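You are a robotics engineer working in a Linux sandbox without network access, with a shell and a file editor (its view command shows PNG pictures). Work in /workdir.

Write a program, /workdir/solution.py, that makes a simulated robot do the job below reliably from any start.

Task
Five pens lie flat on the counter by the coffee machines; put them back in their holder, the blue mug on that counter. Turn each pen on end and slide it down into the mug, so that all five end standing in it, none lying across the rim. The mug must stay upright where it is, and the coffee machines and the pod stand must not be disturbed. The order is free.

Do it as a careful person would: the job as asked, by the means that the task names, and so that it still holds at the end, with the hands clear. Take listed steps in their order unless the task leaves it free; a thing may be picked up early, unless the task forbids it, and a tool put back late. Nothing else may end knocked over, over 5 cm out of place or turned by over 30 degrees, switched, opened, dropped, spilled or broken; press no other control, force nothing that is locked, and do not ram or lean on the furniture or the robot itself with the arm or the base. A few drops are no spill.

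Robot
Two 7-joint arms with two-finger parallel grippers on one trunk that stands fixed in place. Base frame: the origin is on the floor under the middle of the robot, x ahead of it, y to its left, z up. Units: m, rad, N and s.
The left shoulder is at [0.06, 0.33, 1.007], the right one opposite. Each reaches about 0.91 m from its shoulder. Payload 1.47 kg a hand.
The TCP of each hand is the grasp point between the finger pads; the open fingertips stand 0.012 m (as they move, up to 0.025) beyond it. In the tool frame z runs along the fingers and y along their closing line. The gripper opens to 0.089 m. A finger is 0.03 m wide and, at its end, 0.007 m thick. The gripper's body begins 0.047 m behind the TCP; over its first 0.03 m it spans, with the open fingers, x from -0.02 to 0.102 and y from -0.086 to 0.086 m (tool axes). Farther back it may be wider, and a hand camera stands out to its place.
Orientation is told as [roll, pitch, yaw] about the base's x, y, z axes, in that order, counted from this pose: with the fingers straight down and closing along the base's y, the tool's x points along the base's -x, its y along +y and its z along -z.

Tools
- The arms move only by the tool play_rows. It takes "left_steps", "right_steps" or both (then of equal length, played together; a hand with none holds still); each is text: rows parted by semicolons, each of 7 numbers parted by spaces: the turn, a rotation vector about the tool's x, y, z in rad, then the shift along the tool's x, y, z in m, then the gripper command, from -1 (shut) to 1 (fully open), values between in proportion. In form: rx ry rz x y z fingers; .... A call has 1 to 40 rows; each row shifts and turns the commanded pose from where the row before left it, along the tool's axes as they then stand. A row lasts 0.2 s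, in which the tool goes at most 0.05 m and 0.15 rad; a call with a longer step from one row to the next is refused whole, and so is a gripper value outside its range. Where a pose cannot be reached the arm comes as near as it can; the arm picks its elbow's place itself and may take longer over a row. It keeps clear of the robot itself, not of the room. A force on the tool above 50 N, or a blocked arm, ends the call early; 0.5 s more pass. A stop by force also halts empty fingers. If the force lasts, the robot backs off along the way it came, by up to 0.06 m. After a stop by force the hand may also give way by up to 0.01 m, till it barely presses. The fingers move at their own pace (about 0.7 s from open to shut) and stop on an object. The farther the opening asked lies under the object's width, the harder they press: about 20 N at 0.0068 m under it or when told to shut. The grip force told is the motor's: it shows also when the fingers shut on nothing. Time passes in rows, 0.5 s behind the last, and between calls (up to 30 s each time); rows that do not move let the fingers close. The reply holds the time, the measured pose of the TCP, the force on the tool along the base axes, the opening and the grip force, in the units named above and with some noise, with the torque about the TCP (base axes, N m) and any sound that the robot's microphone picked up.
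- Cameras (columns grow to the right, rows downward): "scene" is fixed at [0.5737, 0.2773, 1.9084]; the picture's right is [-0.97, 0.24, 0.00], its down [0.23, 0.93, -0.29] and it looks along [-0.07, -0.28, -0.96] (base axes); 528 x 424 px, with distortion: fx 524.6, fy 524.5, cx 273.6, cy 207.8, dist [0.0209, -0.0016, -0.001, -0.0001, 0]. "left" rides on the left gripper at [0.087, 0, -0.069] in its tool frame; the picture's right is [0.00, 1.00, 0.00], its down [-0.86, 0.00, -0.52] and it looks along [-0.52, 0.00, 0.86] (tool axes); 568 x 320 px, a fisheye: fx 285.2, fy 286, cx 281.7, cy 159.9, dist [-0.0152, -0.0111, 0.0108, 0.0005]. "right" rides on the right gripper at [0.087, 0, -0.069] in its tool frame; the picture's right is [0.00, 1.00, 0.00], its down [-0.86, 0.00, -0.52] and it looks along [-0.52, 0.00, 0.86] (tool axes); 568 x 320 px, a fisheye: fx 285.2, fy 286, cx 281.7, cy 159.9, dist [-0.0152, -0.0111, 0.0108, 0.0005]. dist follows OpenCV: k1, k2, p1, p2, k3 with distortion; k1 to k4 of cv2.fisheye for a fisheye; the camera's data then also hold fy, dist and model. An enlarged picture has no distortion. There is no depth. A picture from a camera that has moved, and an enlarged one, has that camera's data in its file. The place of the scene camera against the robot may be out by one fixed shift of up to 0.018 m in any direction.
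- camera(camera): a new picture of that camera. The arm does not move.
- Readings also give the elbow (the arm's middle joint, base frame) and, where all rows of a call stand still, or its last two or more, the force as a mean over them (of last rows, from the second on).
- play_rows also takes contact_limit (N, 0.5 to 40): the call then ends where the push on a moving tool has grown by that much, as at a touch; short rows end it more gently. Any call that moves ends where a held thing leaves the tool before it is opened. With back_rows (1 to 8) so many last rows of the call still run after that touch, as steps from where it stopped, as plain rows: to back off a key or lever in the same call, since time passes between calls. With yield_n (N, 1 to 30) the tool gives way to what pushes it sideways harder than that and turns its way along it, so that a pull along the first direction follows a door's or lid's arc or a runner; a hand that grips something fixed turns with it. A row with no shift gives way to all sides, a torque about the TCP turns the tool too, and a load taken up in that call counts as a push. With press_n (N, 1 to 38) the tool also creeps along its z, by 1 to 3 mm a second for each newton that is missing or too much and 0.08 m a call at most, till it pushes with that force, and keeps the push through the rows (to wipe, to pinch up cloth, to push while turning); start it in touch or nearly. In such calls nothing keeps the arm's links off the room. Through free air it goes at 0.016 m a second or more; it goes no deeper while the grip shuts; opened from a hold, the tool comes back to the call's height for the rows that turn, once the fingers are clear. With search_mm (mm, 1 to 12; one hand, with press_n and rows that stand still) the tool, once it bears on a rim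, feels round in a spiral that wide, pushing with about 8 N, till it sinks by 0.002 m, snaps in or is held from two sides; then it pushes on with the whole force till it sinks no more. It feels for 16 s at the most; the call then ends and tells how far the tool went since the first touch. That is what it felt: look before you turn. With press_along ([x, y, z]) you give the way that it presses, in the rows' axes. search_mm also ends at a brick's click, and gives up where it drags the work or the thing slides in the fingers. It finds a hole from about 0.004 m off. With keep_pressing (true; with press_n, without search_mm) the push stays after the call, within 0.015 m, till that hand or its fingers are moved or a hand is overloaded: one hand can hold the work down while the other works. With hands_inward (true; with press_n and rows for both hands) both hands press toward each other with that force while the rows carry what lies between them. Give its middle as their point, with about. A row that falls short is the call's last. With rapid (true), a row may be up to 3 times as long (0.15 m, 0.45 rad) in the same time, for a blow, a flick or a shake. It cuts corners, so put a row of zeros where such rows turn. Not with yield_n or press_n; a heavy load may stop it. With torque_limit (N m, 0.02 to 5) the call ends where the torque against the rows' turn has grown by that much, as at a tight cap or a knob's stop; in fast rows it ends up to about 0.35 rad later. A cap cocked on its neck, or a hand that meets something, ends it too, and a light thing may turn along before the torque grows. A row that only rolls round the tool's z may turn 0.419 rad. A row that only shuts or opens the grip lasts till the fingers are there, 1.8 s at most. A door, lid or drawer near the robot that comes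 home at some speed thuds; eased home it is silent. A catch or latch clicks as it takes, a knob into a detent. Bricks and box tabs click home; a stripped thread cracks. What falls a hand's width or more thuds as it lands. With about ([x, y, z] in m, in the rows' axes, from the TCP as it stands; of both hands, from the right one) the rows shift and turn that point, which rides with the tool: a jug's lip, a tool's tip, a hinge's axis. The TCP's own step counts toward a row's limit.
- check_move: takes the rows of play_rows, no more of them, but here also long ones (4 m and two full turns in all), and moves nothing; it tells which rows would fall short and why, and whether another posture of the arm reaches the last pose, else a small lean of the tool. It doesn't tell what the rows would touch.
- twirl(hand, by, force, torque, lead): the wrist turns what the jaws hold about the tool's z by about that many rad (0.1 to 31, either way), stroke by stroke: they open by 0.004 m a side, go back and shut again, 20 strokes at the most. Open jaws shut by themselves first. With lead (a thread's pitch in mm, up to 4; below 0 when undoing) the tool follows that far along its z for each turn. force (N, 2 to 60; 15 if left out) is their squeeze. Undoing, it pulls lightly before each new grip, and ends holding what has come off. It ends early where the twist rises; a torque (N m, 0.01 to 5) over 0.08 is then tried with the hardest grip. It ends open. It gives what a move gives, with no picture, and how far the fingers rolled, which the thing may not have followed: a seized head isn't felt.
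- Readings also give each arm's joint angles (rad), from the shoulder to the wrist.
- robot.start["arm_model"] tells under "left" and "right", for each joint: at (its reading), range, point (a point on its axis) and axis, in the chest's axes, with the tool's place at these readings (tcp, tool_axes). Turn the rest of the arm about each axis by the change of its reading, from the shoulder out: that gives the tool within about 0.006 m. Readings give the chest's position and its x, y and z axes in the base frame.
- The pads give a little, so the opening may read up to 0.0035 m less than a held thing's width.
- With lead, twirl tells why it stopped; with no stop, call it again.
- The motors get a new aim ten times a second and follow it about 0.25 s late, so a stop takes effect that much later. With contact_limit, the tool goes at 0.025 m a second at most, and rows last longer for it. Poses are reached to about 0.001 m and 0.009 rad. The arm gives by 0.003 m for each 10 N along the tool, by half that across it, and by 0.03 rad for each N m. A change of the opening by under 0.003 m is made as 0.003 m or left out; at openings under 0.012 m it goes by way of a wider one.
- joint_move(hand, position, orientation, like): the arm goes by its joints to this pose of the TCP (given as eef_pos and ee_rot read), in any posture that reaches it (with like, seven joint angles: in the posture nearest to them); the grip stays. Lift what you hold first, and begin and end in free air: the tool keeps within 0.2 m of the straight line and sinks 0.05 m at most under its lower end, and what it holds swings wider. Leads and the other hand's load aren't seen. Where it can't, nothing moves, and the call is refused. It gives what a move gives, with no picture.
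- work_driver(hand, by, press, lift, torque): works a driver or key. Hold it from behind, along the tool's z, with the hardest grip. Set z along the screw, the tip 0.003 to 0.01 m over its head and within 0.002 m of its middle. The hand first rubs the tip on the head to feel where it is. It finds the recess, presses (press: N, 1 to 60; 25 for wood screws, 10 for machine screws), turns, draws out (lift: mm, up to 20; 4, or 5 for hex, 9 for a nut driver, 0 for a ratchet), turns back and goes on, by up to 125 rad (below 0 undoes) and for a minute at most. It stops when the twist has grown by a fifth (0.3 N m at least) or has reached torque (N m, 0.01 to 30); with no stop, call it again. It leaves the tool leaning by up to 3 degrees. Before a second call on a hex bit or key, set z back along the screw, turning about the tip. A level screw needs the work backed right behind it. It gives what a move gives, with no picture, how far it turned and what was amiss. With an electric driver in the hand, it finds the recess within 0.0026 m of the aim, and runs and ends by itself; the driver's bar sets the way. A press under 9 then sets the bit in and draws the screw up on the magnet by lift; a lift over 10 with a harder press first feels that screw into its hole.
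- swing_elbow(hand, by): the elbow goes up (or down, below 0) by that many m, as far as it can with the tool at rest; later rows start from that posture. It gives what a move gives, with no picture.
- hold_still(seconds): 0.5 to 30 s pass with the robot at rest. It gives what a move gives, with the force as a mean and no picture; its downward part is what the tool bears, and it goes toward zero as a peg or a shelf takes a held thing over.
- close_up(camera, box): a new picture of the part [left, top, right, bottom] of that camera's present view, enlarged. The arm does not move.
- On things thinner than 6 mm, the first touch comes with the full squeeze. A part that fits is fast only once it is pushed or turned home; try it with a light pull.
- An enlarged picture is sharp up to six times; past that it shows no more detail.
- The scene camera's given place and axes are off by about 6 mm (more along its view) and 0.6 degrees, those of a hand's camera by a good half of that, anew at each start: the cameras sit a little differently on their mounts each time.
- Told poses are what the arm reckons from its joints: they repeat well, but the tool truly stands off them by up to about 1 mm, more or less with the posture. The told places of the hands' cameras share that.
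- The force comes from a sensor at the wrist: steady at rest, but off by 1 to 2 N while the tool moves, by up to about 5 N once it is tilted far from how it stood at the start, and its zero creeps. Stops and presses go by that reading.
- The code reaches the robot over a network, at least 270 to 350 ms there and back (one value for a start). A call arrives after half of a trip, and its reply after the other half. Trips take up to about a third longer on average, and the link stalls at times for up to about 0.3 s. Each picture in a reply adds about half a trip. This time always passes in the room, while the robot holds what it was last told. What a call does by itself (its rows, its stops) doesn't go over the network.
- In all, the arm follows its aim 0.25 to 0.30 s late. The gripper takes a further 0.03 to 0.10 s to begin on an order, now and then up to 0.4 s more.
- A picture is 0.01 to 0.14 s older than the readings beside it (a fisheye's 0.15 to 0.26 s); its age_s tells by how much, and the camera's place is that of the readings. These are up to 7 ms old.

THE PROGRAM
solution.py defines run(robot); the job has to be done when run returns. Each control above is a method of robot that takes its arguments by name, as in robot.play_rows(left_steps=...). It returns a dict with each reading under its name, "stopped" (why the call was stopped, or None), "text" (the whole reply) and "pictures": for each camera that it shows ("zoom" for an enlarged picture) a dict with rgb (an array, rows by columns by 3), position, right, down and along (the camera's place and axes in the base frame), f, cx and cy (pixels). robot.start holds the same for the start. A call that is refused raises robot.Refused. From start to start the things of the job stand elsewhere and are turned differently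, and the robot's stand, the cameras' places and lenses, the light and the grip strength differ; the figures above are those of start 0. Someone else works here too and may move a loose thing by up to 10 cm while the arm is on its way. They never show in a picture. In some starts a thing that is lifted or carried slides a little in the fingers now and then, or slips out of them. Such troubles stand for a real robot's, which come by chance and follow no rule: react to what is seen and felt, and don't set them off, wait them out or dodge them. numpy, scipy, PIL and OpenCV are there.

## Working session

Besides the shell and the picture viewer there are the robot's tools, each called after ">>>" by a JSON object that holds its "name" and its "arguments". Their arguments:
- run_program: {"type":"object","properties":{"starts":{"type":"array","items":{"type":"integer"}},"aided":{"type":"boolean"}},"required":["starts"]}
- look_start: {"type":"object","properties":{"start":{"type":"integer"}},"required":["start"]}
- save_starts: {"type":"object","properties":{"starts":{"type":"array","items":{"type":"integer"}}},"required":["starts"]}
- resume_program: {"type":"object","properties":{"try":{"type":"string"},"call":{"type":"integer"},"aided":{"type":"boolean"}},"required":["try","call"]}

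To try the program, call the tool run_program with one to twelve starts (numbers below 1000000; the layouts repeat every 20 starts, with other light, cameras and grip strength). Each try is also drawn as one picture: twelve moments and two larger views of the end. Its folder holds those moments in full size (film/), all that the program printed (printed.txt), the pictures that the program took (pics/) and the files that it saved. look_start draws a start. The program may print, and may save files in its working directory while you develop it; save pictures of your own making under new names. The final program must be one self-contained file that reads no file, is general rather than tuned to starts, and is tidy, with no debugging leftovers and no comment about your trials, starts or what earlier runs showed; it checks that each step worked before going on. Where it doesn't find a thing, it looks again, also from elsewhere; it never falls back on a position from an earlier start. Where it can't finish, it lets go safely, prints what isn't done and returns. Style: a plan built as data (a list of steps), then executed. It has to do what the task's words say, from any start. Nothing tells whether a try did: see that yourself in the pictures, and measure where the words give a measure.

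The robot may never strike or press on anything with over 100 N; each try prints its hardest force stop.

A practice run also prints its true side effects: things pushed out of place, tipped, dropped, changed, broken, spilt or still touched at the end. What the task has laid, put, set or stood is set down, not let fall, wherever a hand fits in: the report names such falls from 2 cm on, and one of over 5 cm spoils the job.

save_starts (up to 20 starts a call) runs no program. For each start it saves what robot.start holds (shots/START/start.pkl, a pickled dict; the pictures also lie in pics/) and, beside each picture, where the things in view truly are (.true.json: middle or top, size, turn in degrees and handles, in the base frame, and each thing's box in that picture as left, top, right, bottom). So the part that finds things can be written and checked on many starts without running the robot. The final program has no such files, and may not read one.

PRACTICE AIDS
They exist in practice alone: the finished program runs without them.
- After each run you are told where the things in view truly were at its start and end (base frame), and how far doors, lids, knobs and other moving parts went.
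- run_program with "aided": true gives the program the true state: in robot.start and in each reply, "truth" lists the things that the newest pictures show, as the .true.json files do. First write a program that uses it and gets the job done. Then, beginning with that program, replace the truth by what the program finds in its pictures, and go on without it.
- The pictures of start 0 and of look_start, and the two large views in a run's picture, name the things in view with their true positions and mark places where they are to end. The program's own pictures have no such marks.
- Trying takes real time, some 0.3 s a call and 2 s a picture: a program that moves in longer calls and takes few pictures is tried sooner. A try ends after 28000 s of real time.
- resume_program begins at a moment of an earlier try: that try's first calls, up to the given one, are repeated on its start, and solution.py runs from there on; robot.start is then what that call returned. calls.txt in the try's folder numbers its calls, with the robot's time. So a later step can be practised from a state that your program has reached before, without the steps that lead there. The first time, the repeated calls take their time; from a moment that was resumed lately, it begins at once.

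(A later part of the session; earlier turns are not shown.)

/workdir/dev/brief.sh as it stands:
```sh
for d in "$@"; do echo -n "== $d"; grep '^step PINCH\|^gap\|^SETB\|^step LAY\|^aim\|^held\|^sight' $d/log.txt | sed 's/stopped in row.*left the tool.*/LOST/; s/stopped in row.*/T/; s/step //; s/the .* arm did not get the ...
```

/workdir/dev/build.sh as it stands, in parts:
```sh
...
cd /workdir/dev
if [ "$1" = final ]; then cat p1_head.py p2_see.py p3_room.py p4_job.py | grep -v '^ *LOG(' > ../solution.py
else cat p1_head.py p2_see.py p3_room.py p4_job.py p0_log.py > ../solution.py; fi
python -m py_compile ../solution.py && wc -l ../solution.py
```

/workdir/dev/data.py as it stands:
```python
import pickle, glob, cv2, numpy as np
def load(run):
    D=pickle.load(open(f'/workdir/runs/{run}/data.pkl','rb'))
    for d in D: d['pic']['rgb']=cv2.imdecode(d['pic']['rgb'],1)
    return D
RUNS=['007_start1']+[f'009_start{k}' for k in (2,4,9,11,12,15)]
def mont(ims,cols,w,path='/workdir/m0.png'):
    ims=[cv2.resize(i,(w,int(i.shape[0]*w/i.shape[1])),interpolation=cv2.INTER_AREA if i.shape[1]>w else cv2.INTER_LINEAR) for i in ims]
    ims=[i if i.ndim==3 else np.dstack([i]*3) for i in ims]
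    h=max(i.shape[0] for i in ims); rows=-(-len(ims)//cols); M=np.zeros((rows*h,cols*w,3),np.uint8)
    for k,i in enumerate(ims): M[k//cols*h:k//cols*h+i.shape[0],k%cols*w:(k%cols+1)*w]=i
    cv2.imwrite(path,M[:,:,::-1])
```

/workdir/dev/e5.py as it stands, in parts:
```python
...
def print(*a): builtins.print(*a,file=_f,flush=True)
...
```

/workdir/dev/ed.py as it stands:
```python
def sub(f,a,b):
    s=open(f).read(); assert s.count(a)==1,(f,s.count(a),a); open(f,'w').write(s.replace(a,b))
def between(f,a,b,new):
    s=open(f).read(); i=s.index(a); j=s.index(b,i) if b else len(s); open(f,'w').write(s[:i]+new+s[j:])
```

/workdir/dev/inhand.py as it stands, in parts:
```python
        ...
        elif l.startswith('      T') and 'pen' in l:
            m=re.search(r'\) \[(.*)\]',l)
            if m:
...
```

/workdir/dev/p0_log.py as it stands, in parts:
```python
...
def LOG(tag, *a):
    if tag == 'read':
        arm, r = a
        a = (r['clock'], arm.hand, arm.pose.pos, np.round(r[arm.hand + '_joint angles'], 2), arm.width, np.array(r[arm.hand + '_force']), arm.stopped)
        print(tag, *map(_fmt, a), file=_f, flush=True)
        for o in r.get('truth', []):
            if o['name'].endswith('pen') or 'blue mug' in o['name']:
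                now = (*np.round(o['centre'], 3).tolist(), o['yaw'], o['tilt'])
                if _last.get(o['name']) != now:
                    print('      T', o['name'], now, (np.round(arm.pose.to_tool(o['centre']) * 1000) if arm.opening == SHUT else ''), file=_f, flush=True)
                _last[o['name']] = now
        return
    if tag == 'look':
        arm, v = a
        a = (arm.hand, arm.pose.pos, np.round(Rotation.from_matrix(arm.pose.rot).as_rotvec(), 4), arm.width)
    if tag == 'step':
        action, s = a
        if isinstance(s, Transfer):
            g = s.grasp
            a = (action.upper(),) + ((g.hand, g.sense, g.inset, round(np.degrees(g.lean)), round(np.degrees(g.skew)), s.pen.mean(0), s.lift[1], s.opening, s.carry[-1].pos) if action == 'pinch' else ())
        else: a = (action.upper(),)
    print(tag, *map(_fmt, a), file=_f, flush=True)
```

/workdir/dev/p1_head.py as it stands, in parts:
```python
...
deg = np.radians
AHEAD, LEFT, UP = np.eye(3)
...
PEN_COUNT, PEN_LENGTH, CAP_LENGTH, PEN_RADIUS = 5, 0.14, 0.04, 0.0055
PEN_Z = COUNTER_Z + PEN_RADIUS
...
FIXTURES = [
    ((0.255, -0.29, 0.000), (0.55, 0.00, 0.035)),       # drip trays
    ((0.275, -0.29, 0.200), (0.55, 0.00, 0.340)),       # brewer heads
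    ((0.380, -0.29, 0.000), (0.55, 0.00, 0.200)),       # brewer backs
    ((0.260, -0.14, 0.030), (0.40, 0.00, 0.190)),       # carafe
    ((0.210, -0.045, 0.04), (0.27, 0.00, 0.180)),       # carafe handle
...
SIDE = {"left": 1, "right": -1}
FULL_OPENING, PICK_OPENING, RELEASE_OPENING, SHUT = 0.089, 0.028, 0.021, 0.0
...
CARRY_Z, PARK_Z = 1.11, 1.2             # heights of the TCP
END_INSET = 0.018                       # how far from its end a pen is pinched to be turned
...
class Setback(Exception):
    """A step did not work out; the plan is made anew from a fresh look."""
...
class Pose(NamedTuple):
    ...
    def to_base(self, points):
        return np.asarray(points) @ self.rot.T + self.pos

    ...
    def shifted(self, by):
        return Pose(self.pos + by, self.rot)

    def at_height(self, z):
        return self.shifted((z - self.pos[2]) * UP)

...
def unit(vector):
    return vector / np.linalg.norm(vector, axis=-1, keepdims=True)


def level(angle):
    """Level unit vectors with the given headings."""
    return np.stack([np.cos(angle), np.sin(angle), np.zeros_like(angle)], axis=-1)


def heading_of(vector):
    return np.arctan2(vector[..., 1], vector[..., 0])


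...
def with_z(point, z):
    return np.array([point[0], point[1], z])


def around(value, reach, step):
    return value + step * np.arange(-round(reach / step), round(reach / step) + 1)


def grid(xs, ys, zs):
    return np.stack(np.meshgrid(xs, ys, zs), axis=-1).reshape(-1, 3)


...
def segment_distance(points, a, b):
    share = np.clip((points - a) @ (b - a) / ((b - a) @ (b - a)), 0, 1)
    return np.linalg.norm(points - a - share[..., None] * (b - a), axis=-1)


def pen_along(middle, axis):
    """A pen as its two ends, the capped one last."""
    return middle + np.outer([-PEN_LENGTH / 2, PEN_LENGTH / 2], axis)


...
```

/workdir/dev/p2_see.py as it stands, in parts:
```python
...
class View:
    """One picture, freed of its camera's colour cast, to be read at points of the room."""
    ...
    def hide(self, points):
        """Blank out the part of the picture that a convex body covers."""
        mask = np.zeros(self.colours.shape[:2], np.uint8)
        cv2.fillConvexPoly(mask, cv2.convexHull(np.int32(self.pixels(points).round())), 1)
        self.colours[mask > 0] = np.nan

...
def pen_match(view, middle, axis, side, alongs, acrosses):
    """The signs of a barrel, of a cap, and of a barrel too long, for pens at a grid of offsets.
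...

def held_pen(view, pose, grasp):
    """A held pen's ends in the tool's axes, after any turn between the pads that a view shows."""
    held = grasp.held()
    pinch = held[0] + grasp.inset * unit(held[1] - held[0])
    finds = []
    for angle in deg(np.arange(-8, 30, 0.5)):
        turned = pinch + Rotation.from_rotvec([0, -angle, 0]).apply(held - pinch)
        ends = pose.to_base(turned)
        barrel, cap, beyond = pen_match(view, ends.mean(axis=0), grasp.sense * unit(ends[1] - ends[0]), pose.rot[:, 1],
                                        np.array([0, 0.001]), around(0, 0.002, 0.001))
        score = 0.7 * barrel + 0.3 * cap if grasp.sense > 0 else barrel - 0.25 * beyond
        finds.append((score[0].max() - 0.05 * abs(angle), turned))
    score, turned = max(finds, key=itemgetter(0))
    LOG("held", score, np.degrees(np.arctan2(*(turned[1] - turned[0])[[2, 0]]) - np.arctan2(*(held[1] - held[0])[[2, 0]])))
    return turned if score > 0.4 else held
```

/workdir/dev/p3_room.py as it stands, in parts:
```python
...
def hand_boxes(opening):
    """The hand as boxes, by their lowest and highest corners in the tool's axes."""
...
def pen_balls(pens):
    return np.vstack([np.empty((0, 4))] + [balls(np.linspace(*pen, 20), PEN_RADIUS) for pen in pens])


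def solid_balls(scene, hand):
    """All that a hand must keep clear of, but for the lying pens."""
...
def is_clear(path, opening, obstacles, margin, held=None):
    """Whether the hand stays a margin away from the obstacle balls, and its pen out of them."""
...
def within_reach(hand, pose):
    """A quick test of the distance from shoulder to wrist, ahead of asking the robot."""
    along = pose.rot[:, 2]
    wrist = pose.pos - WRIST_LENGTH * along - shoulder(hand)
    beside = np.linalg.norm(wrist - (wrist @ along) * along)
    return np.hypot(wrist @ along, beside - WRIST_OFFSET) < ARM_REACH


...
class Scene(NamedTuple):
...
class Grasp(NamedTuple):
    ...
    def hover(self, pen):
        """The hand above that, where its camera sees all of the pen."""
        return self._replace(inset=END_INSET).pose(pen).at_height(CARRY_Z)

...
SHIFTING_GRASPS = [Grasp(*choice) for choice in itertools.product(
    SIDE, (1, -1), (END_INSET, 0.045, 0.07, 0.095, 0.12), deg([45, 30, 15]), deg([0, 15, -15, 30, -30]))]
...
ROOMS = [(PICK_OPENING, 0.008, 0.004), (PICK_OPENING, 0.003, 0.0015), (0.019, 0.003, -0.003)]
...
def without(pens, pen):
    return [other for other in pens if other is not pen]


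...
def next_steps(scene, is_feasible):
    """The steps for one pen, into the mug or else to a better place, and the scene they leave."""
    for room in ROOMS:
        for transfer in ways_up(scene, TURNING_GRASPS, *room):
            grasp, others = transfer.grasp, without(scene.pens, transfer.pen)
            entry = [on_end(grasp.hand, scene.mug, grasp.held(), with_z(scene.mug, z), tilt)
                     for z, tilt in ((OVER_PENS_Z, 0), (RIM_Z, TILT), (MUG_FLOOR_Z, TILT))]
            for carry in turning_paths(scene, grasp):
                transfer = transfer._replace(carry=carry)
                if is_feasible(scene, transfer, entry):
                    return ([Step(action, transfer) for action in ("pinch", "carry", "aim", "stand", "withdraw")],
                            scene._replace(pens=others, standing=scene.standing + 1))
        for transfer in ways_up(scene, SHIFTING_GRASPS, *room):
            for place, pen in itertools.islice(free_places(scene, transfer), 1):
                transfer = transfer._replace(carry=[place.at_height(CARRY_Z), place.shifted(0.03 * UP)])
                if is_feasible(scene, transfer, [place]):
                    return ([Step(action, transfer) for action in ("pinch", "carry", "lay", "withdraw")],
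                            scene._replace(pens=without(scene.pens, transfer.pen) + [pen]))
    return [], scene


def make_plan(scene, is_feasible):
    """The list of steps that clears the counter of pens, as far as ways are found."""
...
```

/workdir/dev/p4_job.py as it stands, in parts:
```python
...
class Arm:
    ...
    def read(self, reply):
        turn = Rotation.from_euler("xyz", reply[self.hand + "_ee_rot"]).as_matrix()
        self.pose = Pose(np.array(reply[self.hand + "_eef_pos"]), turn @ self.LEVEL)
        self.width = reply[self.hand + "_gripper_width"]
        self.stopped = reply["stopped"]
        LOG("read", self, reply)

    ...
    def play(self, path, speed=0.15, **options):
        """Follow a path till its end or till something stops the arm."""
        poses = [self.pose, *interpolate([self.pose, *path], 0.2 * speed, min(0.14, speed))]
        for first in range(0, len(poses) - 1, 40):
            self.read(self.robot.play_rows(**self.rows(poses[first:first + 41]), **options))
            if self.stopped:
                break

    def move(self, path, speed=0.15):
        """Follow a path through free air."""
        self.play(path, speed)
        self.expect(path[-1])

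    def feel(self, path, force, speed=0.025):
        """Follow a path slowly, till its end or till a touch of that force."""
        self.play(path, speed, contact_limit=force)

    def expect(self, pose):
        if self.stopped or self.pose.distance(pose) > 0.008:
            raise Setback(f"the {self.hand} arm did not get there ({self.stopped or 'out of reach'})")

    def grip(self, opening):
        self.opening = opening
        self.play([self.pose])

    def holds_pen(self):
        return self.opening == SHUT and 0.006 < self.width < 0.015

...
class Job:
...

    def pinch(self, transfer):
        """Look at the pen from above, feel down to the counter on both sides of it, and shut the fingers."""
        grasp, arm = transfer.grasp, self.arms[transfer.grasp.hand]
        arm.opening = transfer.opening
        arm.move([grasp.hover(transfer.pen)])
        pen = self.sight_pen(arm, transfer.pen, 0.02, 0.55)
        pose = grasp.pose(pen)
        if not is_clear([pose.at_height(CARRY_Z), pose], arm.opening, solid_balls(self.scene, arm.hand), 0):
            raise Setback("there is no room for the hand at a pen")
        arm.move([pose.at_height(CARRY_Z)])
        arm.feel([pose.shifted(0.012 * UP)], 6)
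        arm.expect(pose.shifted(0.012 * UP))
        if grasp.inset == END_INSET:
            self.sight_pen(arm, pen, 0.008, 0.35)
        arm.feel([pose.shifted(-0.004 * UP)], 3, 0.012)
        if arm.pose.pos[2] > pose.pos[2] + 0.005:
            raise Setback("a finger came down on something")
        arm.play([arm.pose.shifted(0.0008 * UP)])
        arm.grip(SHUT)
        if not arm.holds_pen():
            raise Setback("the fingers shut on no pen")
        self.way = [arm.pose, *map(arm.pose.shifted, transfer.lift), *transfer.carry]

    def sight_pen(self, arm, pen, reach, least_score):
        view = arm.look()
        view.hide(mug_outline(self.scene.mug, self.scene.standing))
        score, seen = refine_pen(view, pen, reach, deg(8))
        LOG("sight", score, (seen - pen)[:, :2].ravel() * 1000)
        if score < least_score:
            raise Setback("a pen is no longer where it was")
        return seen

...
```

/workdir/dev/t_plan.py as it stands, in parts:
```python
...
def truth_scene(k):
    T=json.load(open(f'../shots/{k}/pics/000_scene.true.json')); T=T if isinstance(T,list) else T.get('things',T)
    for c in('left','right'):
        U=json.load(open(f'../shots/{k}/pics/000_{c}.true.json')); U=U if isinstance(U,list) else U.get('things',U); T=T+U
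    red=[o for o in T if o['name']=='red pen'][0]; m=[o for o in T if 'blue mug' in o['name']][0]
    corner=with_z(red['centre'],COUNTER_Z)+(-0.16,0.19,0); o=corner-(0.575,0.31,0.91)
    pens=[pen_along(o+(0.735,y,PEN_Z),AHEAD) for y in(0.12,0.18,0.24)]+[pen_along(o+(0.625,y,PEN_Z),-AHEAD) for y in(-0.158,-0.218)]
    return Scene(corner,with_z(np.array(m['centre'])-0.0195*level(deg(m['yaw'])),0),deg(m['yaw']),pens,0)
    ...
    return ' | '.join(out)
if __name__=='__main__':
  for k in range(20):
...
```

View /workdir/runs/011_start36/film.png

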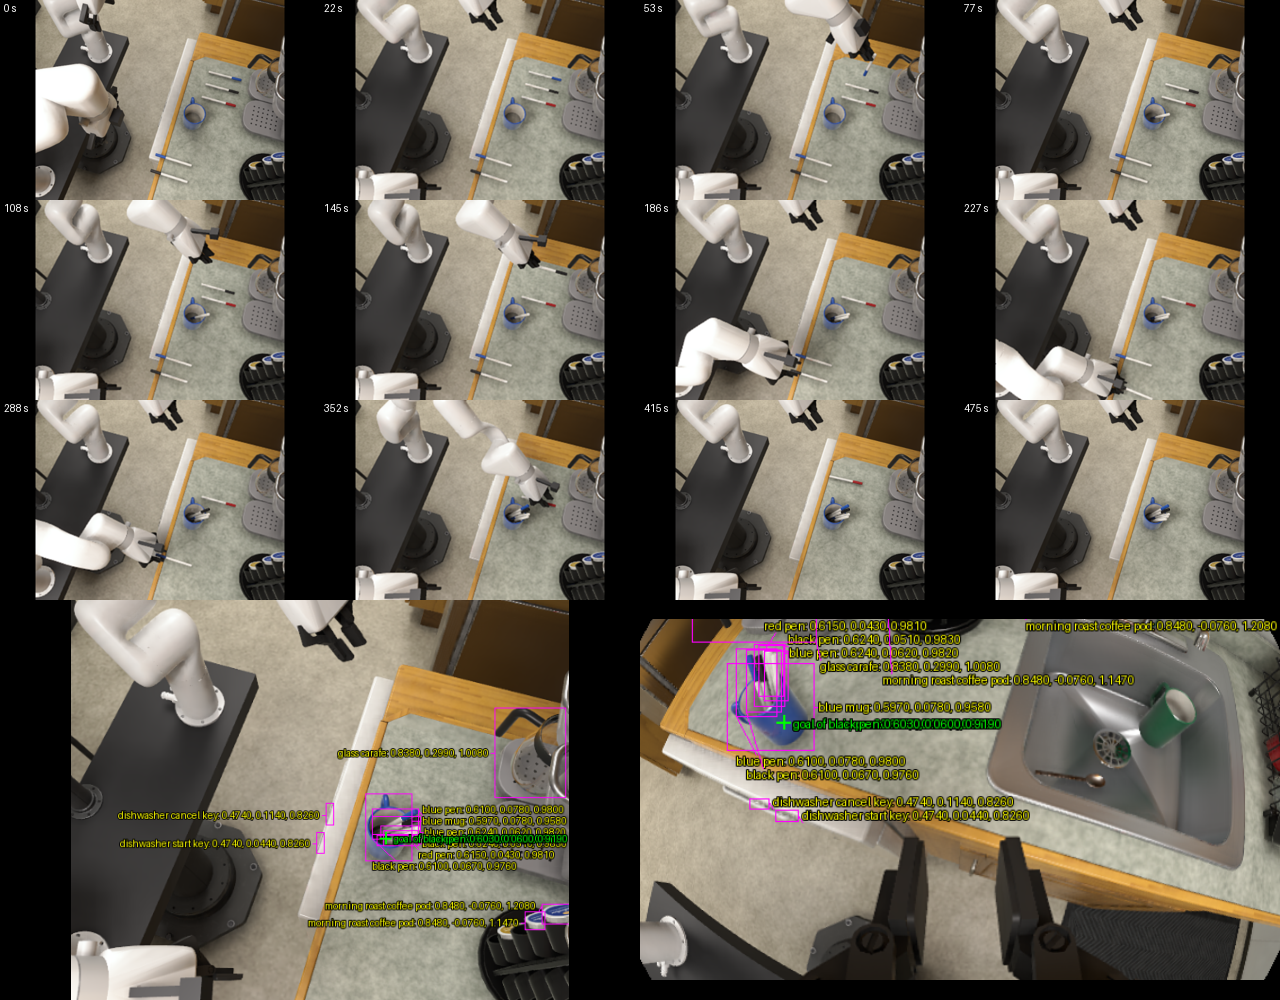

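```bash
cd /workdir/runs/011_start30; n=$(grep -n '^step PINCH' log.txt | tail -1 | cut -d: -f1); tail -n +$n log.txt | grep -v '^mug\|^finds' | sed 's/; the commanded.*//' | cut -c1-150 | head -60; ls pics | tail -14 | tr '\n' ' '
```

```text
step PINCH left 1 0.018 45 -30 [0.688, 0.1176, 0.9155] [0.0, 0.0, 0.025] 0.028 [0.6445, 0.1605, 1.1963]
read 289.100 left [0.63, 0.1201, 1.11] [0.67, -0.06, -0.33, 2.04, 0.26, 0.39, -0.37] 0.028 [-0.3, -0.6, -0.5] None
      T blue pen (0.605, 0.008, 0.983, -101.0, 159) 
      T black pen (0.587, -0.006, 0.976, -94.0, 146) 
      T blue pen (0.598, 0.016, 0.98, 110.0, 27) 
      T black pen (0.6, -0.005, 0.98, -105.0, 27) 
look left [0.63, 0.1201, 1.11] [2.6521, -0.6859, 1.0966] 0.028
sight 0.970 [-0.9755, 2.7563, -0.9541, 0.3129]
read 290.600 left [0.6293, 0.1225, 1.1099] [0.67, -0.06, -0.33, 2.04, 0.3, 0.4, -0.42] 0.028 [-0.2, -0.4, -0.3] None
      T blue pen (0.605, 0.008, 0.983, -101.0, 159) 
      T black pen (0.587, -0.006, 0.976, -94.0, 146) 
      T blue pen (0.598, 0.016, 0.98, 110.0, 27) 
      T black pen (0.6, -0.005, 0.98, -105.0, 27) 
read 297.900 left [0.6293, 0.1219, 0.9515] [0.57, 0.18, -0.14, 2.15, 1.18, 0.08, -1.22] 0.028 [-0.2, -0.3, -0.5] None
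      T blue pen (0.605, 0.008, 0.983, -101.0, 159) 
      T black pen (0.587, -0.006, 0.976, -94.0, 146) 
      T blue pen (0.598, 0.016, 0.98, 110.0, 27) 
      T black pen (0.6, -0.005, 0.98, -105.0, 27) 
look left [0.6293, 0.1219, 0.9515] [2.6425, -0.7085, 1.0936] 0.028
sight 0.915 [-1.9981, 0.2783, -2.0194, 2.7216]
read 300.800 left [0.6293, 0.1226, 0.9389] [0.55, 0.21, -0.1, 2.13, 1.29, 0.07, -1.34] 0.028 [0.1, -0.7, 0.1] stopped in row 8 (left hand): the force 
      T blue pen (0.605, 0.008, 0.983, -101.0, 159) 
      T black pen (0.587, -0.006, 0.976, -94.0, 146) 
      T blue pen (0.598, 0.016, 0.98, 110.0, 27) 
      T black pen (0.6, -0.005, 0.98, -105.0, 27) 
read 301.800 left [0.6293, 0.1229, 0.9399] [0.55, 0.2, -0.1, 2.14, 1.28, 0.07, -1.32] 0.028 [0.0, -0.7, -0.4] None
      T blue pen (0.605, 0.008, 0.983, -101.0, 159) 
      T black pen (0.587, -0.006, 0.976, -94.0, 146) 
      T blue pen (0.598, 0.016, 0.98, 110.0, 27) 
      T black pen (0.6, -0.005, 0.98, -105.0, 27) 
read 303.100 left [0.6298, 0.123, 0.9434] [0.53, 0.2, -0.09, 2.13, 1.33, 0.07, -1.37] 0.009 [-0.5, -0.2, 4.0] None
      T blue pen (0.605, 0.008, 0.983, -101.0, 159) [ 53. 112.  -2.]
      T black pen (0.587, -0.006, 0.976, -94.0, 146) [ 42. 133.  -3.]
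      T red pen (0.681, 0.1, 0.915, 68.0, 90) [19. -6. 60.]
      T blue pen (0.598, 0.016, 0.98, 110.0, 27) [ 44. 109.  -7.]
      T black pen (0.6, -0.005, 0.98, -105.0, 27) [ 53. 126.   1.]
step CARRY
read 306.500 left [0.6309, 0.1233, 1.1118] [0.61, -0.06, -0.27, 2.04, 0.32, 0.39, -0.44] 0.009 [-0.3, -0.1, -0.6] None
      T blue pen (0.605, 0.008, 0.983, -101.0, 159) [-67. 113. 115.]
      T black pen (0.587, -0.006, 0.976, -94.0, 146) [-78. 134. 114.]
      T red pen (0.683, 0.1, 1.084, 68.0, 90) [20. -6. 60.]
      T blue pen (0.598, 0.016, 0.98, 110.0, 27) [-76. 109. 110.]
      T black pen (0.6, -0.005, 0.98, -105.0, 27) [-68. 127. 119.]
read 314.800 left [0.6445, 0.1593, 1.1958] [1.95, -0.63, -1.26, 1.76, -0.98, 0.9, -2.57] 0.009 [-0.4, 0.1, -0.5] None
      T blue pen (0.605, 0.008, 0.983, -101.0, 159) [ 145. -156.  156.]
      T black pen (0.587, -0.006, 0.976, -94.0, 146) [ 159. -175.  152.]
      T red pen (0.668, 0.144, 1.14, -111.0, 172) [20. -8. 59.]
      T blue pen (0.598, 0.016, 0.98, 110.0, 27) [ 153. -150.  152.]
      T black pen (0.6, -0.005, 0.98, -105.0, 27) [ 148. -170.  158.]
step AIM
look left [0.6445, 0.1593, 1.1958] [0.3523, 2.3401, -0.1467] 0.009
held -0.144 -8.000
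read 318.100 left [0.5529, -0.003, 1.1957] [2.1, -0.36, -1.21, 1.78, -0.91, 0.92, -2.27] 0.009 [0.1, 0.2, -0.3] None
      T blue pen (0.605, 0.008, 0.983, -101.0, 159) [117.  24. 184.]
      T black pen (0.587, -0.006, 0.976, -94.0, 146) [132.   6. 179.]
      T red pen (0.577, -0.017, 1.14, -110.0, 173) [20. -7. 59.]
      T blue pen (0.598, 0.016, 0.98, 110.0, 27) [126.  30. 179.]
      T black pen (0.6, -0.005, 0.98, -105.0, 27) [120.  10. 185.]
read 322.100 left [0.5682, -0.0094, 1.1329] [2.38, -0.34, -1.54, 1.76, -0.79, 0.89, -2.34] 0.009 [-0.4, -0.1, 0.3] stopped in row 16 (left hand): the 
      T blue pen (0.605, 0.008, 0.983, -101.0, 159) [ 66.  28. 138.]
145_left.json 145_left.png 149_left.json 149_left.png 156_left.json 156_left.png 159_left.json 159_left.png 168_left.json 168_left.png 169_right.json 169_right.png 170_scene.json 170_scene.png 
```

```bash
cd /workdir/runs; cat > /workdir/dev/rise.py <<'EOF'
import sys,re,numpy as np
for d in sys.argv[1:]:
    out=[];R=[];g=None
    for l in open(d+'/log.txt'):
        if l.startswith('step PINCH'): g=l.split(); R=[]
        elif l.startswith('read'):
            v=re.findall(r'\[(.*?)\]',l); R.append((float(v[0].split(',')[2]),float(v[2].split(',')[2])))
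        elif l.startswith('step CARRY'):
            out.append('%s%s:%.1f/%.0fN'%(g[2][0],'' if g[6]=='0' else 'S'+g[6],(R[-1][0]-R[-2][0])*1000,R[-1][1]-R[-2][1]))
        elif 'SETBACK' in l and 'left the tool' in l: out[-1]+='*'
    print(d[4:],' '.join(out))
EOF
python /workdir/dev/rise.py 010* 011*
```

```text
start0 l:-0.1/0N r:0.1/-0N l:0.2/-0N r:0.1/0N l:0.2/-0N* l:0.0/0N
start13 l:0.1/0N r:0.0/0N l:-0.1/-0N r:-0.1/0N lS-15:0.4/1N
start3 l:0.1/-0N r:-0.1/0N* l:0.1/0N r:-0.2/0N* r:0.1/-0N* r:0.0/0N lS-30:1.1/2N
start4 r:-0.1/0N l:0.2/0N r:-0.1/0N l:-0.1/-0N* l:0.1/-0N lS-15:0.7/2N
start6 r:-0.3/0N l:0.2/0N r:0.1/0N l:0.1/-0N* l:0.1/0N lS-30:1.4/2N* lS-15:0.5/1N
start9 r:0.0/0N l:0.1/-0N r:-0.1/-0N l:0.0/0N lS-15:0.5/1N l:0.1/0N
start25 r:0.0/-0N r:-0.1/-0N l:0.1/0N l:0.0/0N l:0.1/0N
start27 l:0.1/0N l:-0.1/0N r:-0.1/-0N r:0.1/0N lS-15:0.9/2N
start28 l:0.1/0N r:0.0/0N* l:0.1/0N l:0.1/0N r:-0.2/-0N* r:0.1/0N r:0.1/0N
start30 l:0.1/-0N r:-0.1/0N l:0.1/0N r:0.0/0N lS-30:3.5/4N
start36 l:0.1/0N l:-0.1/0N* l:0.0/-0N r:0.0/0N r:-0.1/0N lS-15:0.8/1N l:0.3/0N* l:0.0/-0N
start37 l:0.1/0N r:0.4/1N l:0.0/0N r:0.0/0N lS-15:0.7/1N
start38 l:0.5/1N r:0.4/-0N l:0.0/-0N r:0.1/1N lS-15:0.6/0N l:0.0/0N
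start39 l:-0.2/0N l:0.0/1N r:-0.1/0N r:-0.1/0N* r:0.0/-0N* r:-0.1/0N lS-15:0.7/1N l:-0.2/0N
```

```bash
cd /workdir/dev
python - <<'EOF'
from ed import *
between('p2_see.py','def held_pen(',None,'''def held_pen(view, pose, grasp):
    """A held pen's ends in the tool's axes, after any turn between the pads that a view shows."""
    held = grasp.held()
    pinch = held[0] + grasp.inset * unit(held[1] - held[0])
    finds = [(0.4, held)]
    for droop, skew in itertools.product(deg(np.arange(-8, 30)), deg(around(0, 12, 1.5))):
        turned = pinch + Rotation.from_rotvec([skew, -droop, 0]).apply(held - pinch)
        ends = pose.to_base(turned)
        barrel, cap, beyond = pen_match(view, ends.mean(axis=0), grasp.sense * unit(ends[1] - ends[0]), pose.rot[:, 1],
                                        np.array([0, 0.001]), around(0, 0.002, 0.001))
        score = 0.7 * barrel + 0.3 * cap if grasp.sense > 0 else barrel - 0.25 * beyond
        finds.append((score[0].max() - 0.05 * abs(droop) - 0.3 * abs(skew), turned))
    LOG("held", max(finds, key=itemgetter(0))[0], *((max(finds, key=itemgetter(0))[1] - held)[1] * 1000))
    return max(finds, key=itemgetter(0))[1]
''')
between('p4_job.py','    def pinch(self','    def sight_pen(','''    def reach(self, transfer):
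        """See from above just where the pen lies, and bring the open fingers down over it."""
        grasp, arm = transfer.grasp, self.arms[transfer.grasp.hand]
        arm.opening = transfer.opening
        arm.move([grasp.hover(transfer.pen)])
        pen = self.sight_pen(arm, transfer.pen, 0.02, 0.55)
        descent = [grasp.pose(pen).at_height(CARRY_Z), grasp.pose(pen).shifted(0.012 * UP)]
        if not is_clear(descent, arm.opening, solid_balls(self.scene, arm.hand), 0):
            raise Setback("there is no room for the hand at a pen")
        arm.move(descent[:1])
        arm.feel(descent[1:], 6)
        arm.expect(descent[1])
        if grasp.inset == END_INSET:
            self.sight_pen(arm, pen, 0.008, 0.35)

    def pinch(self, transfer):
        """Feel down to the counter and shut the fingers; anew where they ride up on a pen that lies askew."""
        arm = self.arms[transfer.grasp.hand]
        down = arm.pose.at_height(transfer.grasp.pose(transfer.pen).pos[2])
        for _ in range(3):
            if arm.opening == SHUT:
                arm.grip(transfer.opening)
            arm.feel([down.shifted(-0.004 * UP)], 3, 0.012)
            if arm.pose.pos[2] > down.pos[2] + 0.005:
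                raise Setback("a finger came down on something")
            arm.play([arm.pose.shifted(0.0008 * UP)])
            height = arm.pose.pos[2]
            arm.grip(SHUT)
            LOG("rise", (arm.pose.pos[2] - height) * 1000, (height - down.pos[2]) * 1000)
            if arm.pose.pos[2] < height + 0.0006:
                break
        if not arm.holds_pen():
            raise Setback("the fingers shut on no pen")
        self.way = [arm.pose, *map(arm.pose.shifted, transfer.lift), *transfer.carry]

''')
sub('p3_room.py','("pinch", "carry", "aim"','("reach", "pinch", "carry", "aim"')
sub('p3_room.py','("pinch", "carry", "lay"','("reach", "pinch", "carry", "lay"')
sub('p0_log.py',"if action == 'pinch' else","if action == 'reach' else")
EOF
sed -i 's/step PINCH/step REACH/; s/\^PINCH/^REACH/; s/\\|^sight/\\|^rise\\|^sight/; s#/^held/{printf " h%.2f/%.0f",$2,$3; next}#/^rise/{printf " r%.1f",$2; next} /^held/{printf " h%.2f/%.0f,%.0f",$2,$3,$4; next}#' brief.sh
cat > replay.py <<'EOF'
import os
for f in('p1_head.py','p2_see.py','p3_room.py'): exec(open('/workdir/dev/'+f).read())
import re,json,glob
def LOG(*a): global last; last=a
def looks(run):
    """yield (step, grasp, hand, view, pose, last in-hand truth)"""
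    d='/workdir/runs/'+run; pics={h:sorted(glob.glob(f'{d}/pics/*_{h}.png'))[2:] for h in SIDE}; eye={}; step=g=T=None
    for l in open(d+'/log.txt'):
        w=l.split()
        if w[0]=='eye': eye[w[1]]=np.array(json.loads(l[l.index('['):]))/1000
        if w[0]=='step':
            step=w[1]
            if len(w)>3: g=Grasp(w[2],int(w[3]),float(w[4]),deg(float(w[5])),deg(float(w[6])))
        if w[0]=='T':
            m=re.search(r'\) \[(.*)\]',l)
            if m:
                v=np.array(m.group(1).replace('.',' ').split(),float)
                if np.linalg.norm(v)<90 and abs(v[1])<12: T=v
        if w[0]=='look':
            h=w[1]; p,r=[np.array(json.loads(x)) for x in re.findall(r'\[.*?\]',l)]; pose=Pose(p,Rotation.from_rotvec(r).as_matrix()); f=pics[h].pop(0)
            def mk(f=f,pose=pose,h=h,width=float(w[-1])):
                cam=json.load(open(f[:-3]+'json')); cam['rgb']=cv2.imread(f)[:,:,::-1]
                v=View(cam,pose.rot@eye[h])
                for box in hand_boxes(width)[:3]: v.hide(pose.to_base(grid(*box.T)))
                return v
            yield step,g,h,mk,pose,T,f
            if step=='AIM': step='AIM2'
if __name__=='__main__':
    import sys,time
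    for run in sys.argv[1:]:
        out=[]
        for step,g,h,mk,pose,T,f in looks(run):
            if step=='AIM':
                t=time.time(); r=held_pen(mk(),pose,g); t=time.time()-t
                out.append('%.2f y%.0f(%.0f) e(%.0f,%.0f)'%(last[1],r.mean(0)[1]*1000,T[1],*(r.mean(0)*1000-T)[[0,2]]))
        print(run,' | '.join(out),'%.1fs'%t)
EOF
cat ../runs/011_start30/pics/156_left.json | head -c 600; echo; python replay.py 011_start{30,36,39,27,37} 010_start{3,6}
```

```text
{"position": [0.5399, 0.1917, 1.184], "right": [0.2941, 0.9558, -0.0022], "down": [0.2358, -0.0703, 0.9693], "along": [0.9262, -0.2855, -0.2461], "f": 285.2, "cx": 281.7, "cy": 159.9, "fy": 286.0, "dist": [-0.0152, -0.0111, 0.0108, 0.0005], "model": "fisheye", "age_s": 0.193}
011_start30 0.89 y1(-0) e(0,2) | 1.04 y-1(-0) e(1,-1) | 0.90 y0(-0) e(0,4) | 1.00 y0(0) e(1,2) | 0.87 y-5(-8) e(-1,3) 0.4s
011_start36 0.90 y0(-1) e(0,3) | 0.91 y0(0) e(0,1) | 0.99 y0(0) e(-1,0) | 1.00 y-1(-0) e(-1,2) | 0.90 y0(-0) e(0,3) 0.4s
011_start39 0.94 y0(-1) e(0,-1) | 0.94 y0(0) e(0,1) | 0.92 y-1(-1) e(2,-4) | 0.92 y-1(-1) e(4,-3) | 0.96 y0(0) e(1,1) 0.4s
011_start27 0.91 y0(1) e(-1,-0) | 0.92 y0(0) e(-1,-3) | 0.96 y-1(-2) e(0,0) | 0.99 y-1(-2) e(0,2) | 0.93 y0(1) e(-1,-2) 0.4s
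011_start37 0.90 y1(1) e(-1,-0) | 1.03 y1(-1) e(-0,1) | 0.90 y1(1) e(-1,-0) | 0.98 y0(0) e(-0,1) | 0.90 y2(1) e(-1,-0) 0.4s
010_start3 0.93 y0(-1) e(0,-3) | 0.94 y0(-1) e(0,-1) | 1.00 y2(1) e(-12,9) | 0.95 y0(-2) e(0,-0) 0.4s
010_start6 1.00 y-2(0) e(-6,5) | 0.94 y0(0) e(-1,-0) | 0.96 y2(1) e(-18,9) | 0.96 y1(1) e(0,-2) | 0.96 y0(-1) e(-1,1) 0.4s
```

```bash
cd /workdir/dev
python - <<'EOF'
from ed import *
between('p2_see.py','def held_pen(',None,'''def held_pen(view, pose, grasp):
    """A held pen's ends in the tool's axes, after any turn between the pads that a view shows."""
    def fit(pen, overlong):
        ends = pose.to_base(pen)
        barrel, cap, beyond = pen_match(view, ends.mean(axis=0), grasp.sense * unit(ends[1] - ends[0]), pose.rot[:, 1],
                                        np.array([0, 0.001]), around(0, 0.002, 0.001))
        return np.mean(np.sort((0.7 * barrel + 0.3 * cap if grasp.sense > 0 else barrel - overlong * beyond)[0])[-2:])

    held = grasp.held()
    pinch = held[0] + grasp.inset * unit(held[1] - held[0])
    askew, drooping = np.outer(deg(around(0, 12, 1)), (1, 0, 0)), np.outer(deg(np.arange(-8, 30, 0.5)), (0, -1, 0))
    for turns, overlong in ((askew, 0), (drooping, 0.25)):
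        pens = [pinch + Rotation.from_rotvec(turn).apply(held - pinch) for turn in turns]
        scores = [fit(pen, overlong) - 0.05 * np.linalg.norm(turn) for pen, turn in zip(pens, turns)]
        if max(scores) > 0.4:
            held = pens[np.argmax(scores)]
    LOG("held", max(scores), *((held - grasp.held())[1] * 1000))
    return held
''')
EOF
python replay.py 011_start{30,36,39,27,37,28,25,38} 010_start{3,6,0,4,9,13}
```

```text
011_start30 0.90 y1(-0) e(0,2) | 1.04 y-1(-0) e(1,-1) | 0.91 y1(-0) e(-0,4) | 1.02 y-1(0) e(1,2) | 0.92 y-6(-8) e(-0,3) 0.1s
011_start36 0.90 y1(-1) e(0,3) | 0.92 y1(0) e(0,1) | 0.98 y0(0) e(-1,0) | 1.02 y-1(-0) e(-1,2) | 0.91 y1(-0) e(-0,3) 0.1s
011_start39 0.94 y1(-1) e(1,-2) | 0.95 y1(0) e(1,0) | 0.92 y-1(-1) e(2,-4) | 0.92 y-1(-1) e(4,-3) | 0.96 y1(0) e(2,0) 0.1s
011_start27 0.91 y1(1) e(-0,-1) | 0.93 y1(0) e(-1,-3) | 0.94 y0(-2) e(0,-0) | 0.99 y0(-2) e(1,1) | 0.93 y1(1) e(-1,-2) 0.1s
011_start37 0.91 y2(1) e(-0,-1) | 1.03 y0(-1) e(-0,1) | 0.92 y3(1) e(-1,-0) | 0.99 y1(0) e(0,1) | 0.92 y3(1) e(-0,-1) 0.1s
011_start28 0.92 y0(0) e(-0,-1) | 0.93 y1(0) e(0,-2) | 0.94 y1(-0) e(-1,0) | 1.01 y0(0) e(-0,-0) | 1.00 y1(-0) e(-2,1) 0.1s
011_start25 1.06 y0(1) e(-1,0) | 1.06 y0(0) e(0,-0) | 0.92 y0(-1) e(0,-2) | 0.93 y0(-0) e(0,-2) | 0.92 y-1(-1) e(-1,-1) 0.1s
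011_start38 0.95 y1(-0) e(1,-4) | 0.99 y1(2) e(-1,-1) | 0.94 y2(1) e(-0,-3) | 0.98 y-1(1) e(-1,-0) | 0.95 y1(1) e(-1,-3) 0.1s
010_start3 0.92 y0(-1) e(-0,-3) | 0.94 y0(-1) e(-0,-1) | 0.97 y0(1) e(2,-1) | 0.95 y0(-2) e(0,-0) 0.1s
010_start6 0.92 y-1(0) e(-5,4) | 0.94 y0(0) e(-1,-0) | 0.95 y-1(1) e(-1,-1) | 0.97 y2(1) e(0,-2) | 0.97 y1(-1) e(-1,1) 0.1s
010_start0 0.93 y-1(-1) e(-2,-5) | 1.00 y0(-1) e(-1,1) | 0.95 y0(0) e(-1,-2) | 1.01 y0(-1) e(0,2) | 0.93 y-1(-1) e(-1,-3) 0.1s
010_start4 0.99 y0(0) e(-1,-1) | 0.93 y0(-1) e(-2,-3) | 0.97 y1(0) e(1,-0) | 0.92 y-1(-1) e(-1,-1) | 0.93 y1(1) e(-2,1) 0.1s
010_start9 0.99 y0(0) e(-1,0) | 0.93 y1(-1) e(0,3) | 0.91 y0(0) e(-2,-0) | 0.94 y2(0) e(0,1) | 0.94 y2(0) e(1,1) 0.1s
010_start13 0.94 y0(-0) e(-1,-1) | 0.96 y-1(-0) e(0,0) | 0.95 y1(1) e(-1,-0) | 1.00 y-1(-1) e(-1,1) | 0.95 y0(1) e(-1,-1) 0.1s
```

```bash
cd /workdir/dev
sed -i 's/np.mean(np.sort((0.7 \* barrel + 0.3 \* cap if grasp.sense > 0 else barrel - overlong \* beyond)\[0\])\[-2:\])/(0.7 * barrel + 0.3 * cap if grasp.sense > 0 else barrel - overlong * beyond)[0].max()/' p2_see.py; python replay.py 011_start{30,37,39} 010_start{3,6}
cat > t_stress.py <<'EOF'
exec(open('t_plan.py').read().split("if __name__")[0])
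import pickle
def feas(scene,t,last):
    g=t.grasp; pose=g.pose(t.pen); path=[pose.shifted(t.lift[-1]),*t.carry]
    return all(within_reach(g.hand,p) for p in [g.hover(t.pen)]+path+last) and is_clear(path,2*PEN_RADIUS,solid_balls(scene,g.hand),0.008,g.held())
rng=np.random.default_rng(int(sys.argv[2])); mode=sys.argv[1]; N=int(sys.argv[3]); bad=[]; shifts=0; worst=0
for n in range(N):
    k=rng.integers(20); s=truth_scene(k)
    while True:
        i=rng.integers(5); p=s.pens[i]
        if mode=='move':
            q=pen_along(p.mean(0)+rng.uniform(.05,.1)*level(rng.uniform(0,7)),level(heading_of(p[1]-p[0])+deg(rng.uniform(-25,25)))); rest=without(s.pens,p); st=0
        else:
            q=pen_along(with_z(s.corner+(rng.uniform(0,.28),-rng.uniform(0,.61),0),PEN_Z),level(rng.uniform(0,7)))
            st=rng.integers(5); rest=[s.pens[j] for j in [2,4,1,3,0][st+1:]]
        B=np.vstack([solid_balls(s,'left'),pen_balls(rest)]); c=q.mean(0)-s.corner
        if (segment_distance(B[:,:3],*q)-B[:,3]).min()>PEN_RADIUS and .02<c[0]<.28 and -.6<c[1]<0 and np.linalg.norm((q.mean(0)-s.mug)[:2])>.045: break
    s=s._replace(pens=rest+[q],standing=st); t=time.time(); plan=make_plan(s,feas); worst=max(worst,time.time()-t)
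    left=plan[-1].subject.pens if plan else s.pens; shifts+=any(a.action=='lay' for a in plan)
    if left: bad.append((s,left))
print(mode,len(bad),'of',N,'shifts',shifts,'worst %.1fs'%worst)
pickle.dump([(tuple(s),l) for s,l in bad],open(f'bad_{mode}.pkl','wb'))
ims=[]
for s,left in bad[:24]:
    im=np.full((170,330,3),255,np.uint8); P=lambda p:(int((s.corner[1]-p[1])*480+20),int(160-(p[0]-s.corner[0])*480))
    cv2.line(im,P(s.corner),P(s.corner-0.61*LEFT),(0,140,200),1)
    for lo,hi in FIXTURES[:1]+FIXTURES[4:6]: cv2.rectangle(im,P(s.corner+lo),P(s.corner+hi),(120,120,120),1)
    cv2.circle(im,P(s.mug),int(.039*480),(255,0,0),2); cv2.line(im,P(s.mug+.039*level(s.handle)),P(s.mug+.078*level(s.handle)),(255,0,0),4)
    for p in s.pens: cv2.line(im,P(p[0]),P(p[1]),(0,0,255) if any(p is l for l in left) else (150,150,150),4)
    cv2.rectangle(im,(0,0),(329,169),(0,0,0),1); ims.append(im)
from data import mont
if ims: mont([i[:,:,::-1] for i in ims],4,330,f'/workdir/m_{mode}.png')
EOF
(python t_stress.py move 0 150 &  python t_stress.py drop 0 150; wait)
```

```text
011_start30 0.90 y1(-0) e(0,2) | 1.04 y-1(-0) e(1,-1) | 0.91 y1(-0) e(-0,4) | 1.02 y-1(0) e(1,2) | 0.92 y-6(-8) e(-0,3) 0.1s
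011_start37 0.91 y2(1) e(-0,-1) | 1.03 y0(-1) e(-0,1) | 0.92 y2(1) e(-1,-0) | 0.99 y1(0) e(0,1) | 0.92 y3(1) e(-0,-1) 0.1s
011_start39 0.94 y1(-1) e(1,-2) | 0.95 y0(0) e(1,0) | 0.93 y-1(-1) e(2,-3) | 0.93 y-1(-1) e(4,-3) | 0.96 y0(0) e(2,0) 0.1s
010_start3 0.93 y0(-1) e(0,-3) | 0.94 y0(-1) e(-0,-1) | 0.99 y0(1) e(2,-1) | 0.95 y0(-2) e(0,-0) 0.1s
010_start6 0.94 y1(0) e(-0,1) | 0.95 y0(0) e(-1,-0) | 0.95 y0(1) e(-1,-1) | 0.97 y1(1) e(0,-2) | 0.97 y0(-1) e(-1,1) 0.1s
drop 21 of 150 shifts 42 worst 0.6s
move 9 of 150 shifts 49 worst 0.8s
```

View /workdir/m_move.png

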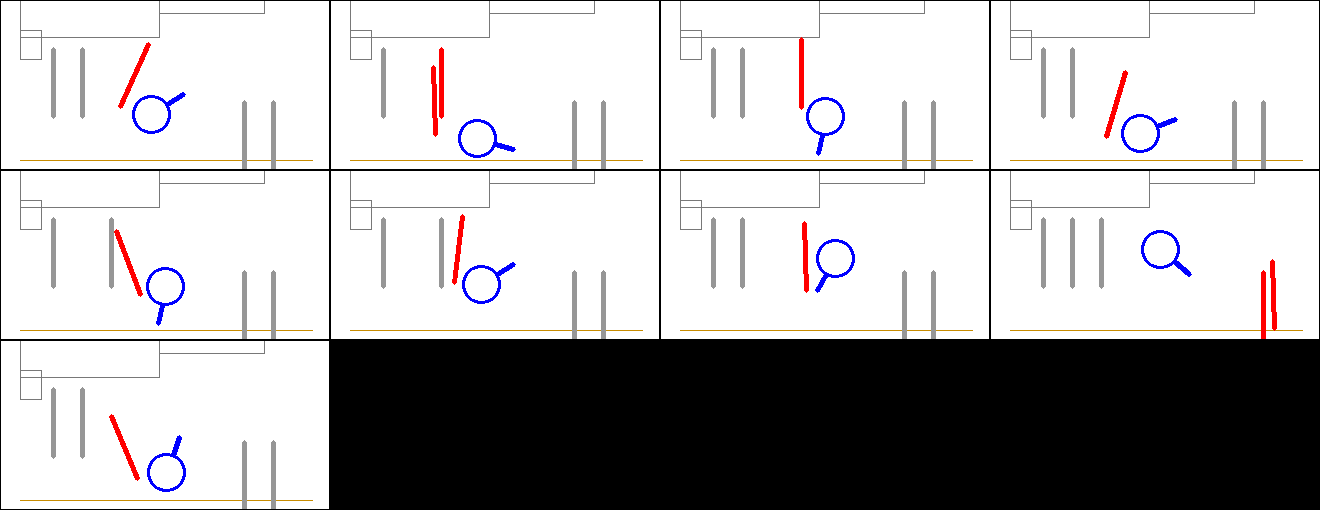

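View /workdir/m_drop.png

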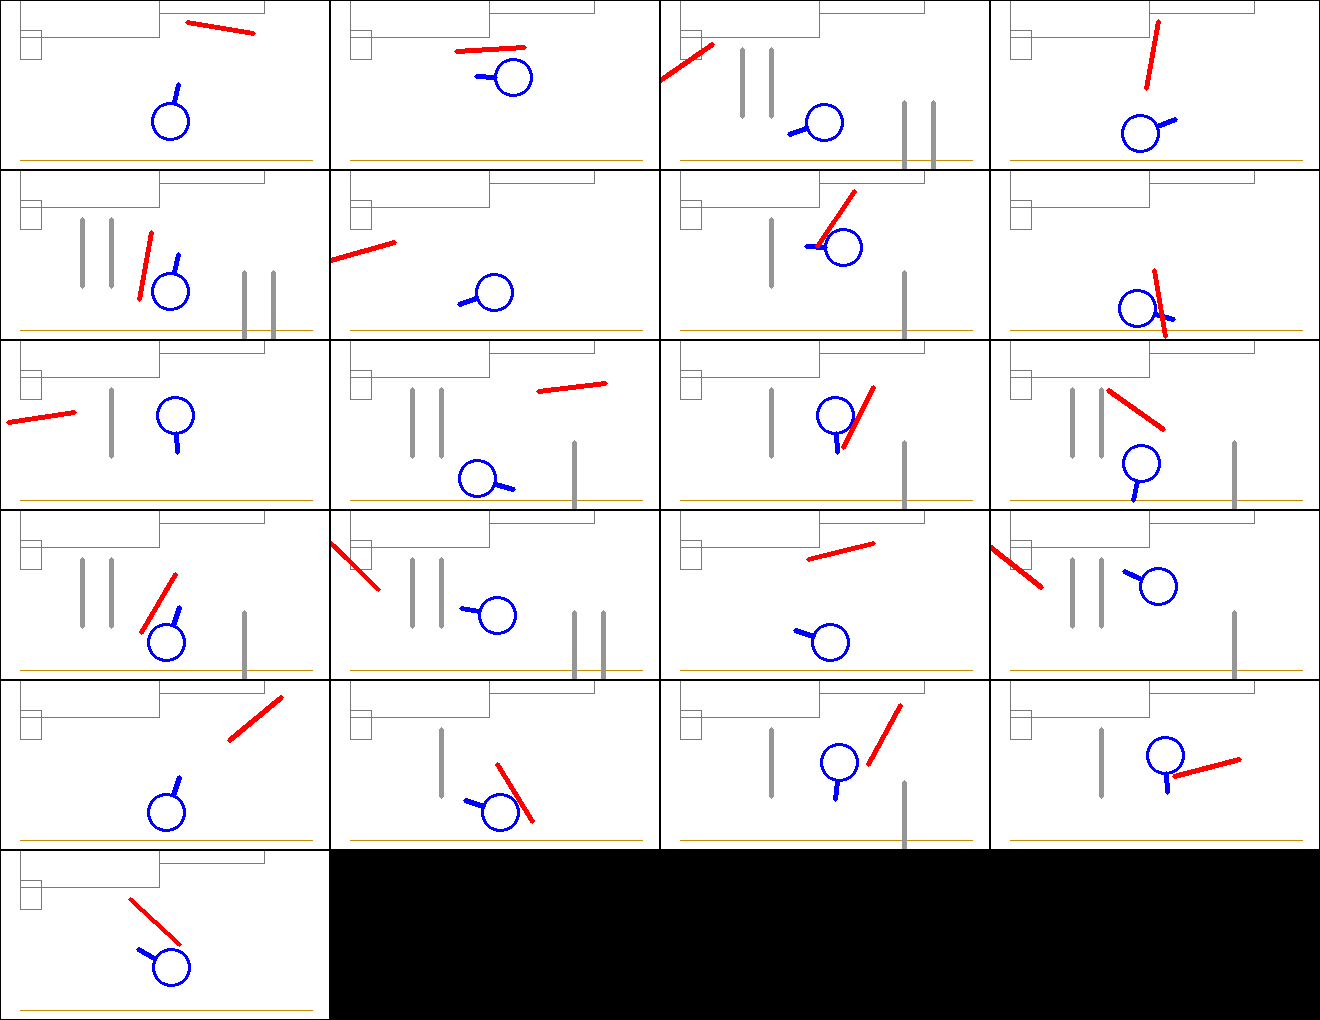

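```bash
cd /workdir/dev
(python t_stress.py move 1 400 &  python t_stress.py drop 1 250; wait)
cat > t_more.py <<'EOF'
exec(open('t_stress.py').read().split("rng=")[0])
B={m:[Scene(*s) for s,l in pickle.load(open(f'bad_{m}.pkl','rb'))] for m in('move','drop')}
base=list(SHIFTING_GRASPS); R0=list(ROOMS)
def G(ins,leans,skews): return [Grasp(*c) for c in itertools.product(SIDE,(1,-1),ins,deg(leans),deg(skews))]
I=(END_INSET,.045,.07,.095,.12); I2=(0.008,.03,.05,.07,.09,.11,.132); S=[0,15,-15,30,-30]
for name,g,r in [('lean10',G(I,[45,30,10],S),R0),('lean0',G(I,[45,30,15,0],S),R0),('lean60',G(I,[60,45,30,15],S),R0),('insets',G(I2,[45,30,15],S),R0),('skew45',G(I,[45,30,15],S+[45,-45]),R0+[(0.04,0.003,0.0)]),
    ('all',G(I2,[55,45,30,15,0],S+[45,-45]),R0+[(0.04,0.003,0.0)])][int(sys.argv[1])::2]:
    SHIFTING_GRASPS[:]=g; ROOMS[:]=r; out=[]; t=time.time()
    for m in B:
        c=0
        for s in B[m]:
            p=make_plan(s,feas); c+=bool(p[-1].subject.pens if p else s.pens)
        out.append('%s %d/%d'%(m,c,len(B[m])))
    print(name,out,'%.0fs'%(time.time()-t),flush=True)
EOF
(python t_more.py 0 & python t_more.py 1; wait)
```

```text
drop 29 of 250 shifts 66 worst 0.7s
move 27 of 400 shifts 108 worst 2.0s
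lean10 ['move 27/27', 'drop 29/29'] 24s
lean0 ['move 27/27', 'drop 29/29'] 26s
lean60 ['move 27/27', 'drop 25/29'] 29s
insets ['move 24/27', 'drop 23/29'] 28s
skew45 ['move 23/27', 'drop 23/29'] 36s
all ['move 17/27', 'drop 17/29'] 53s
```

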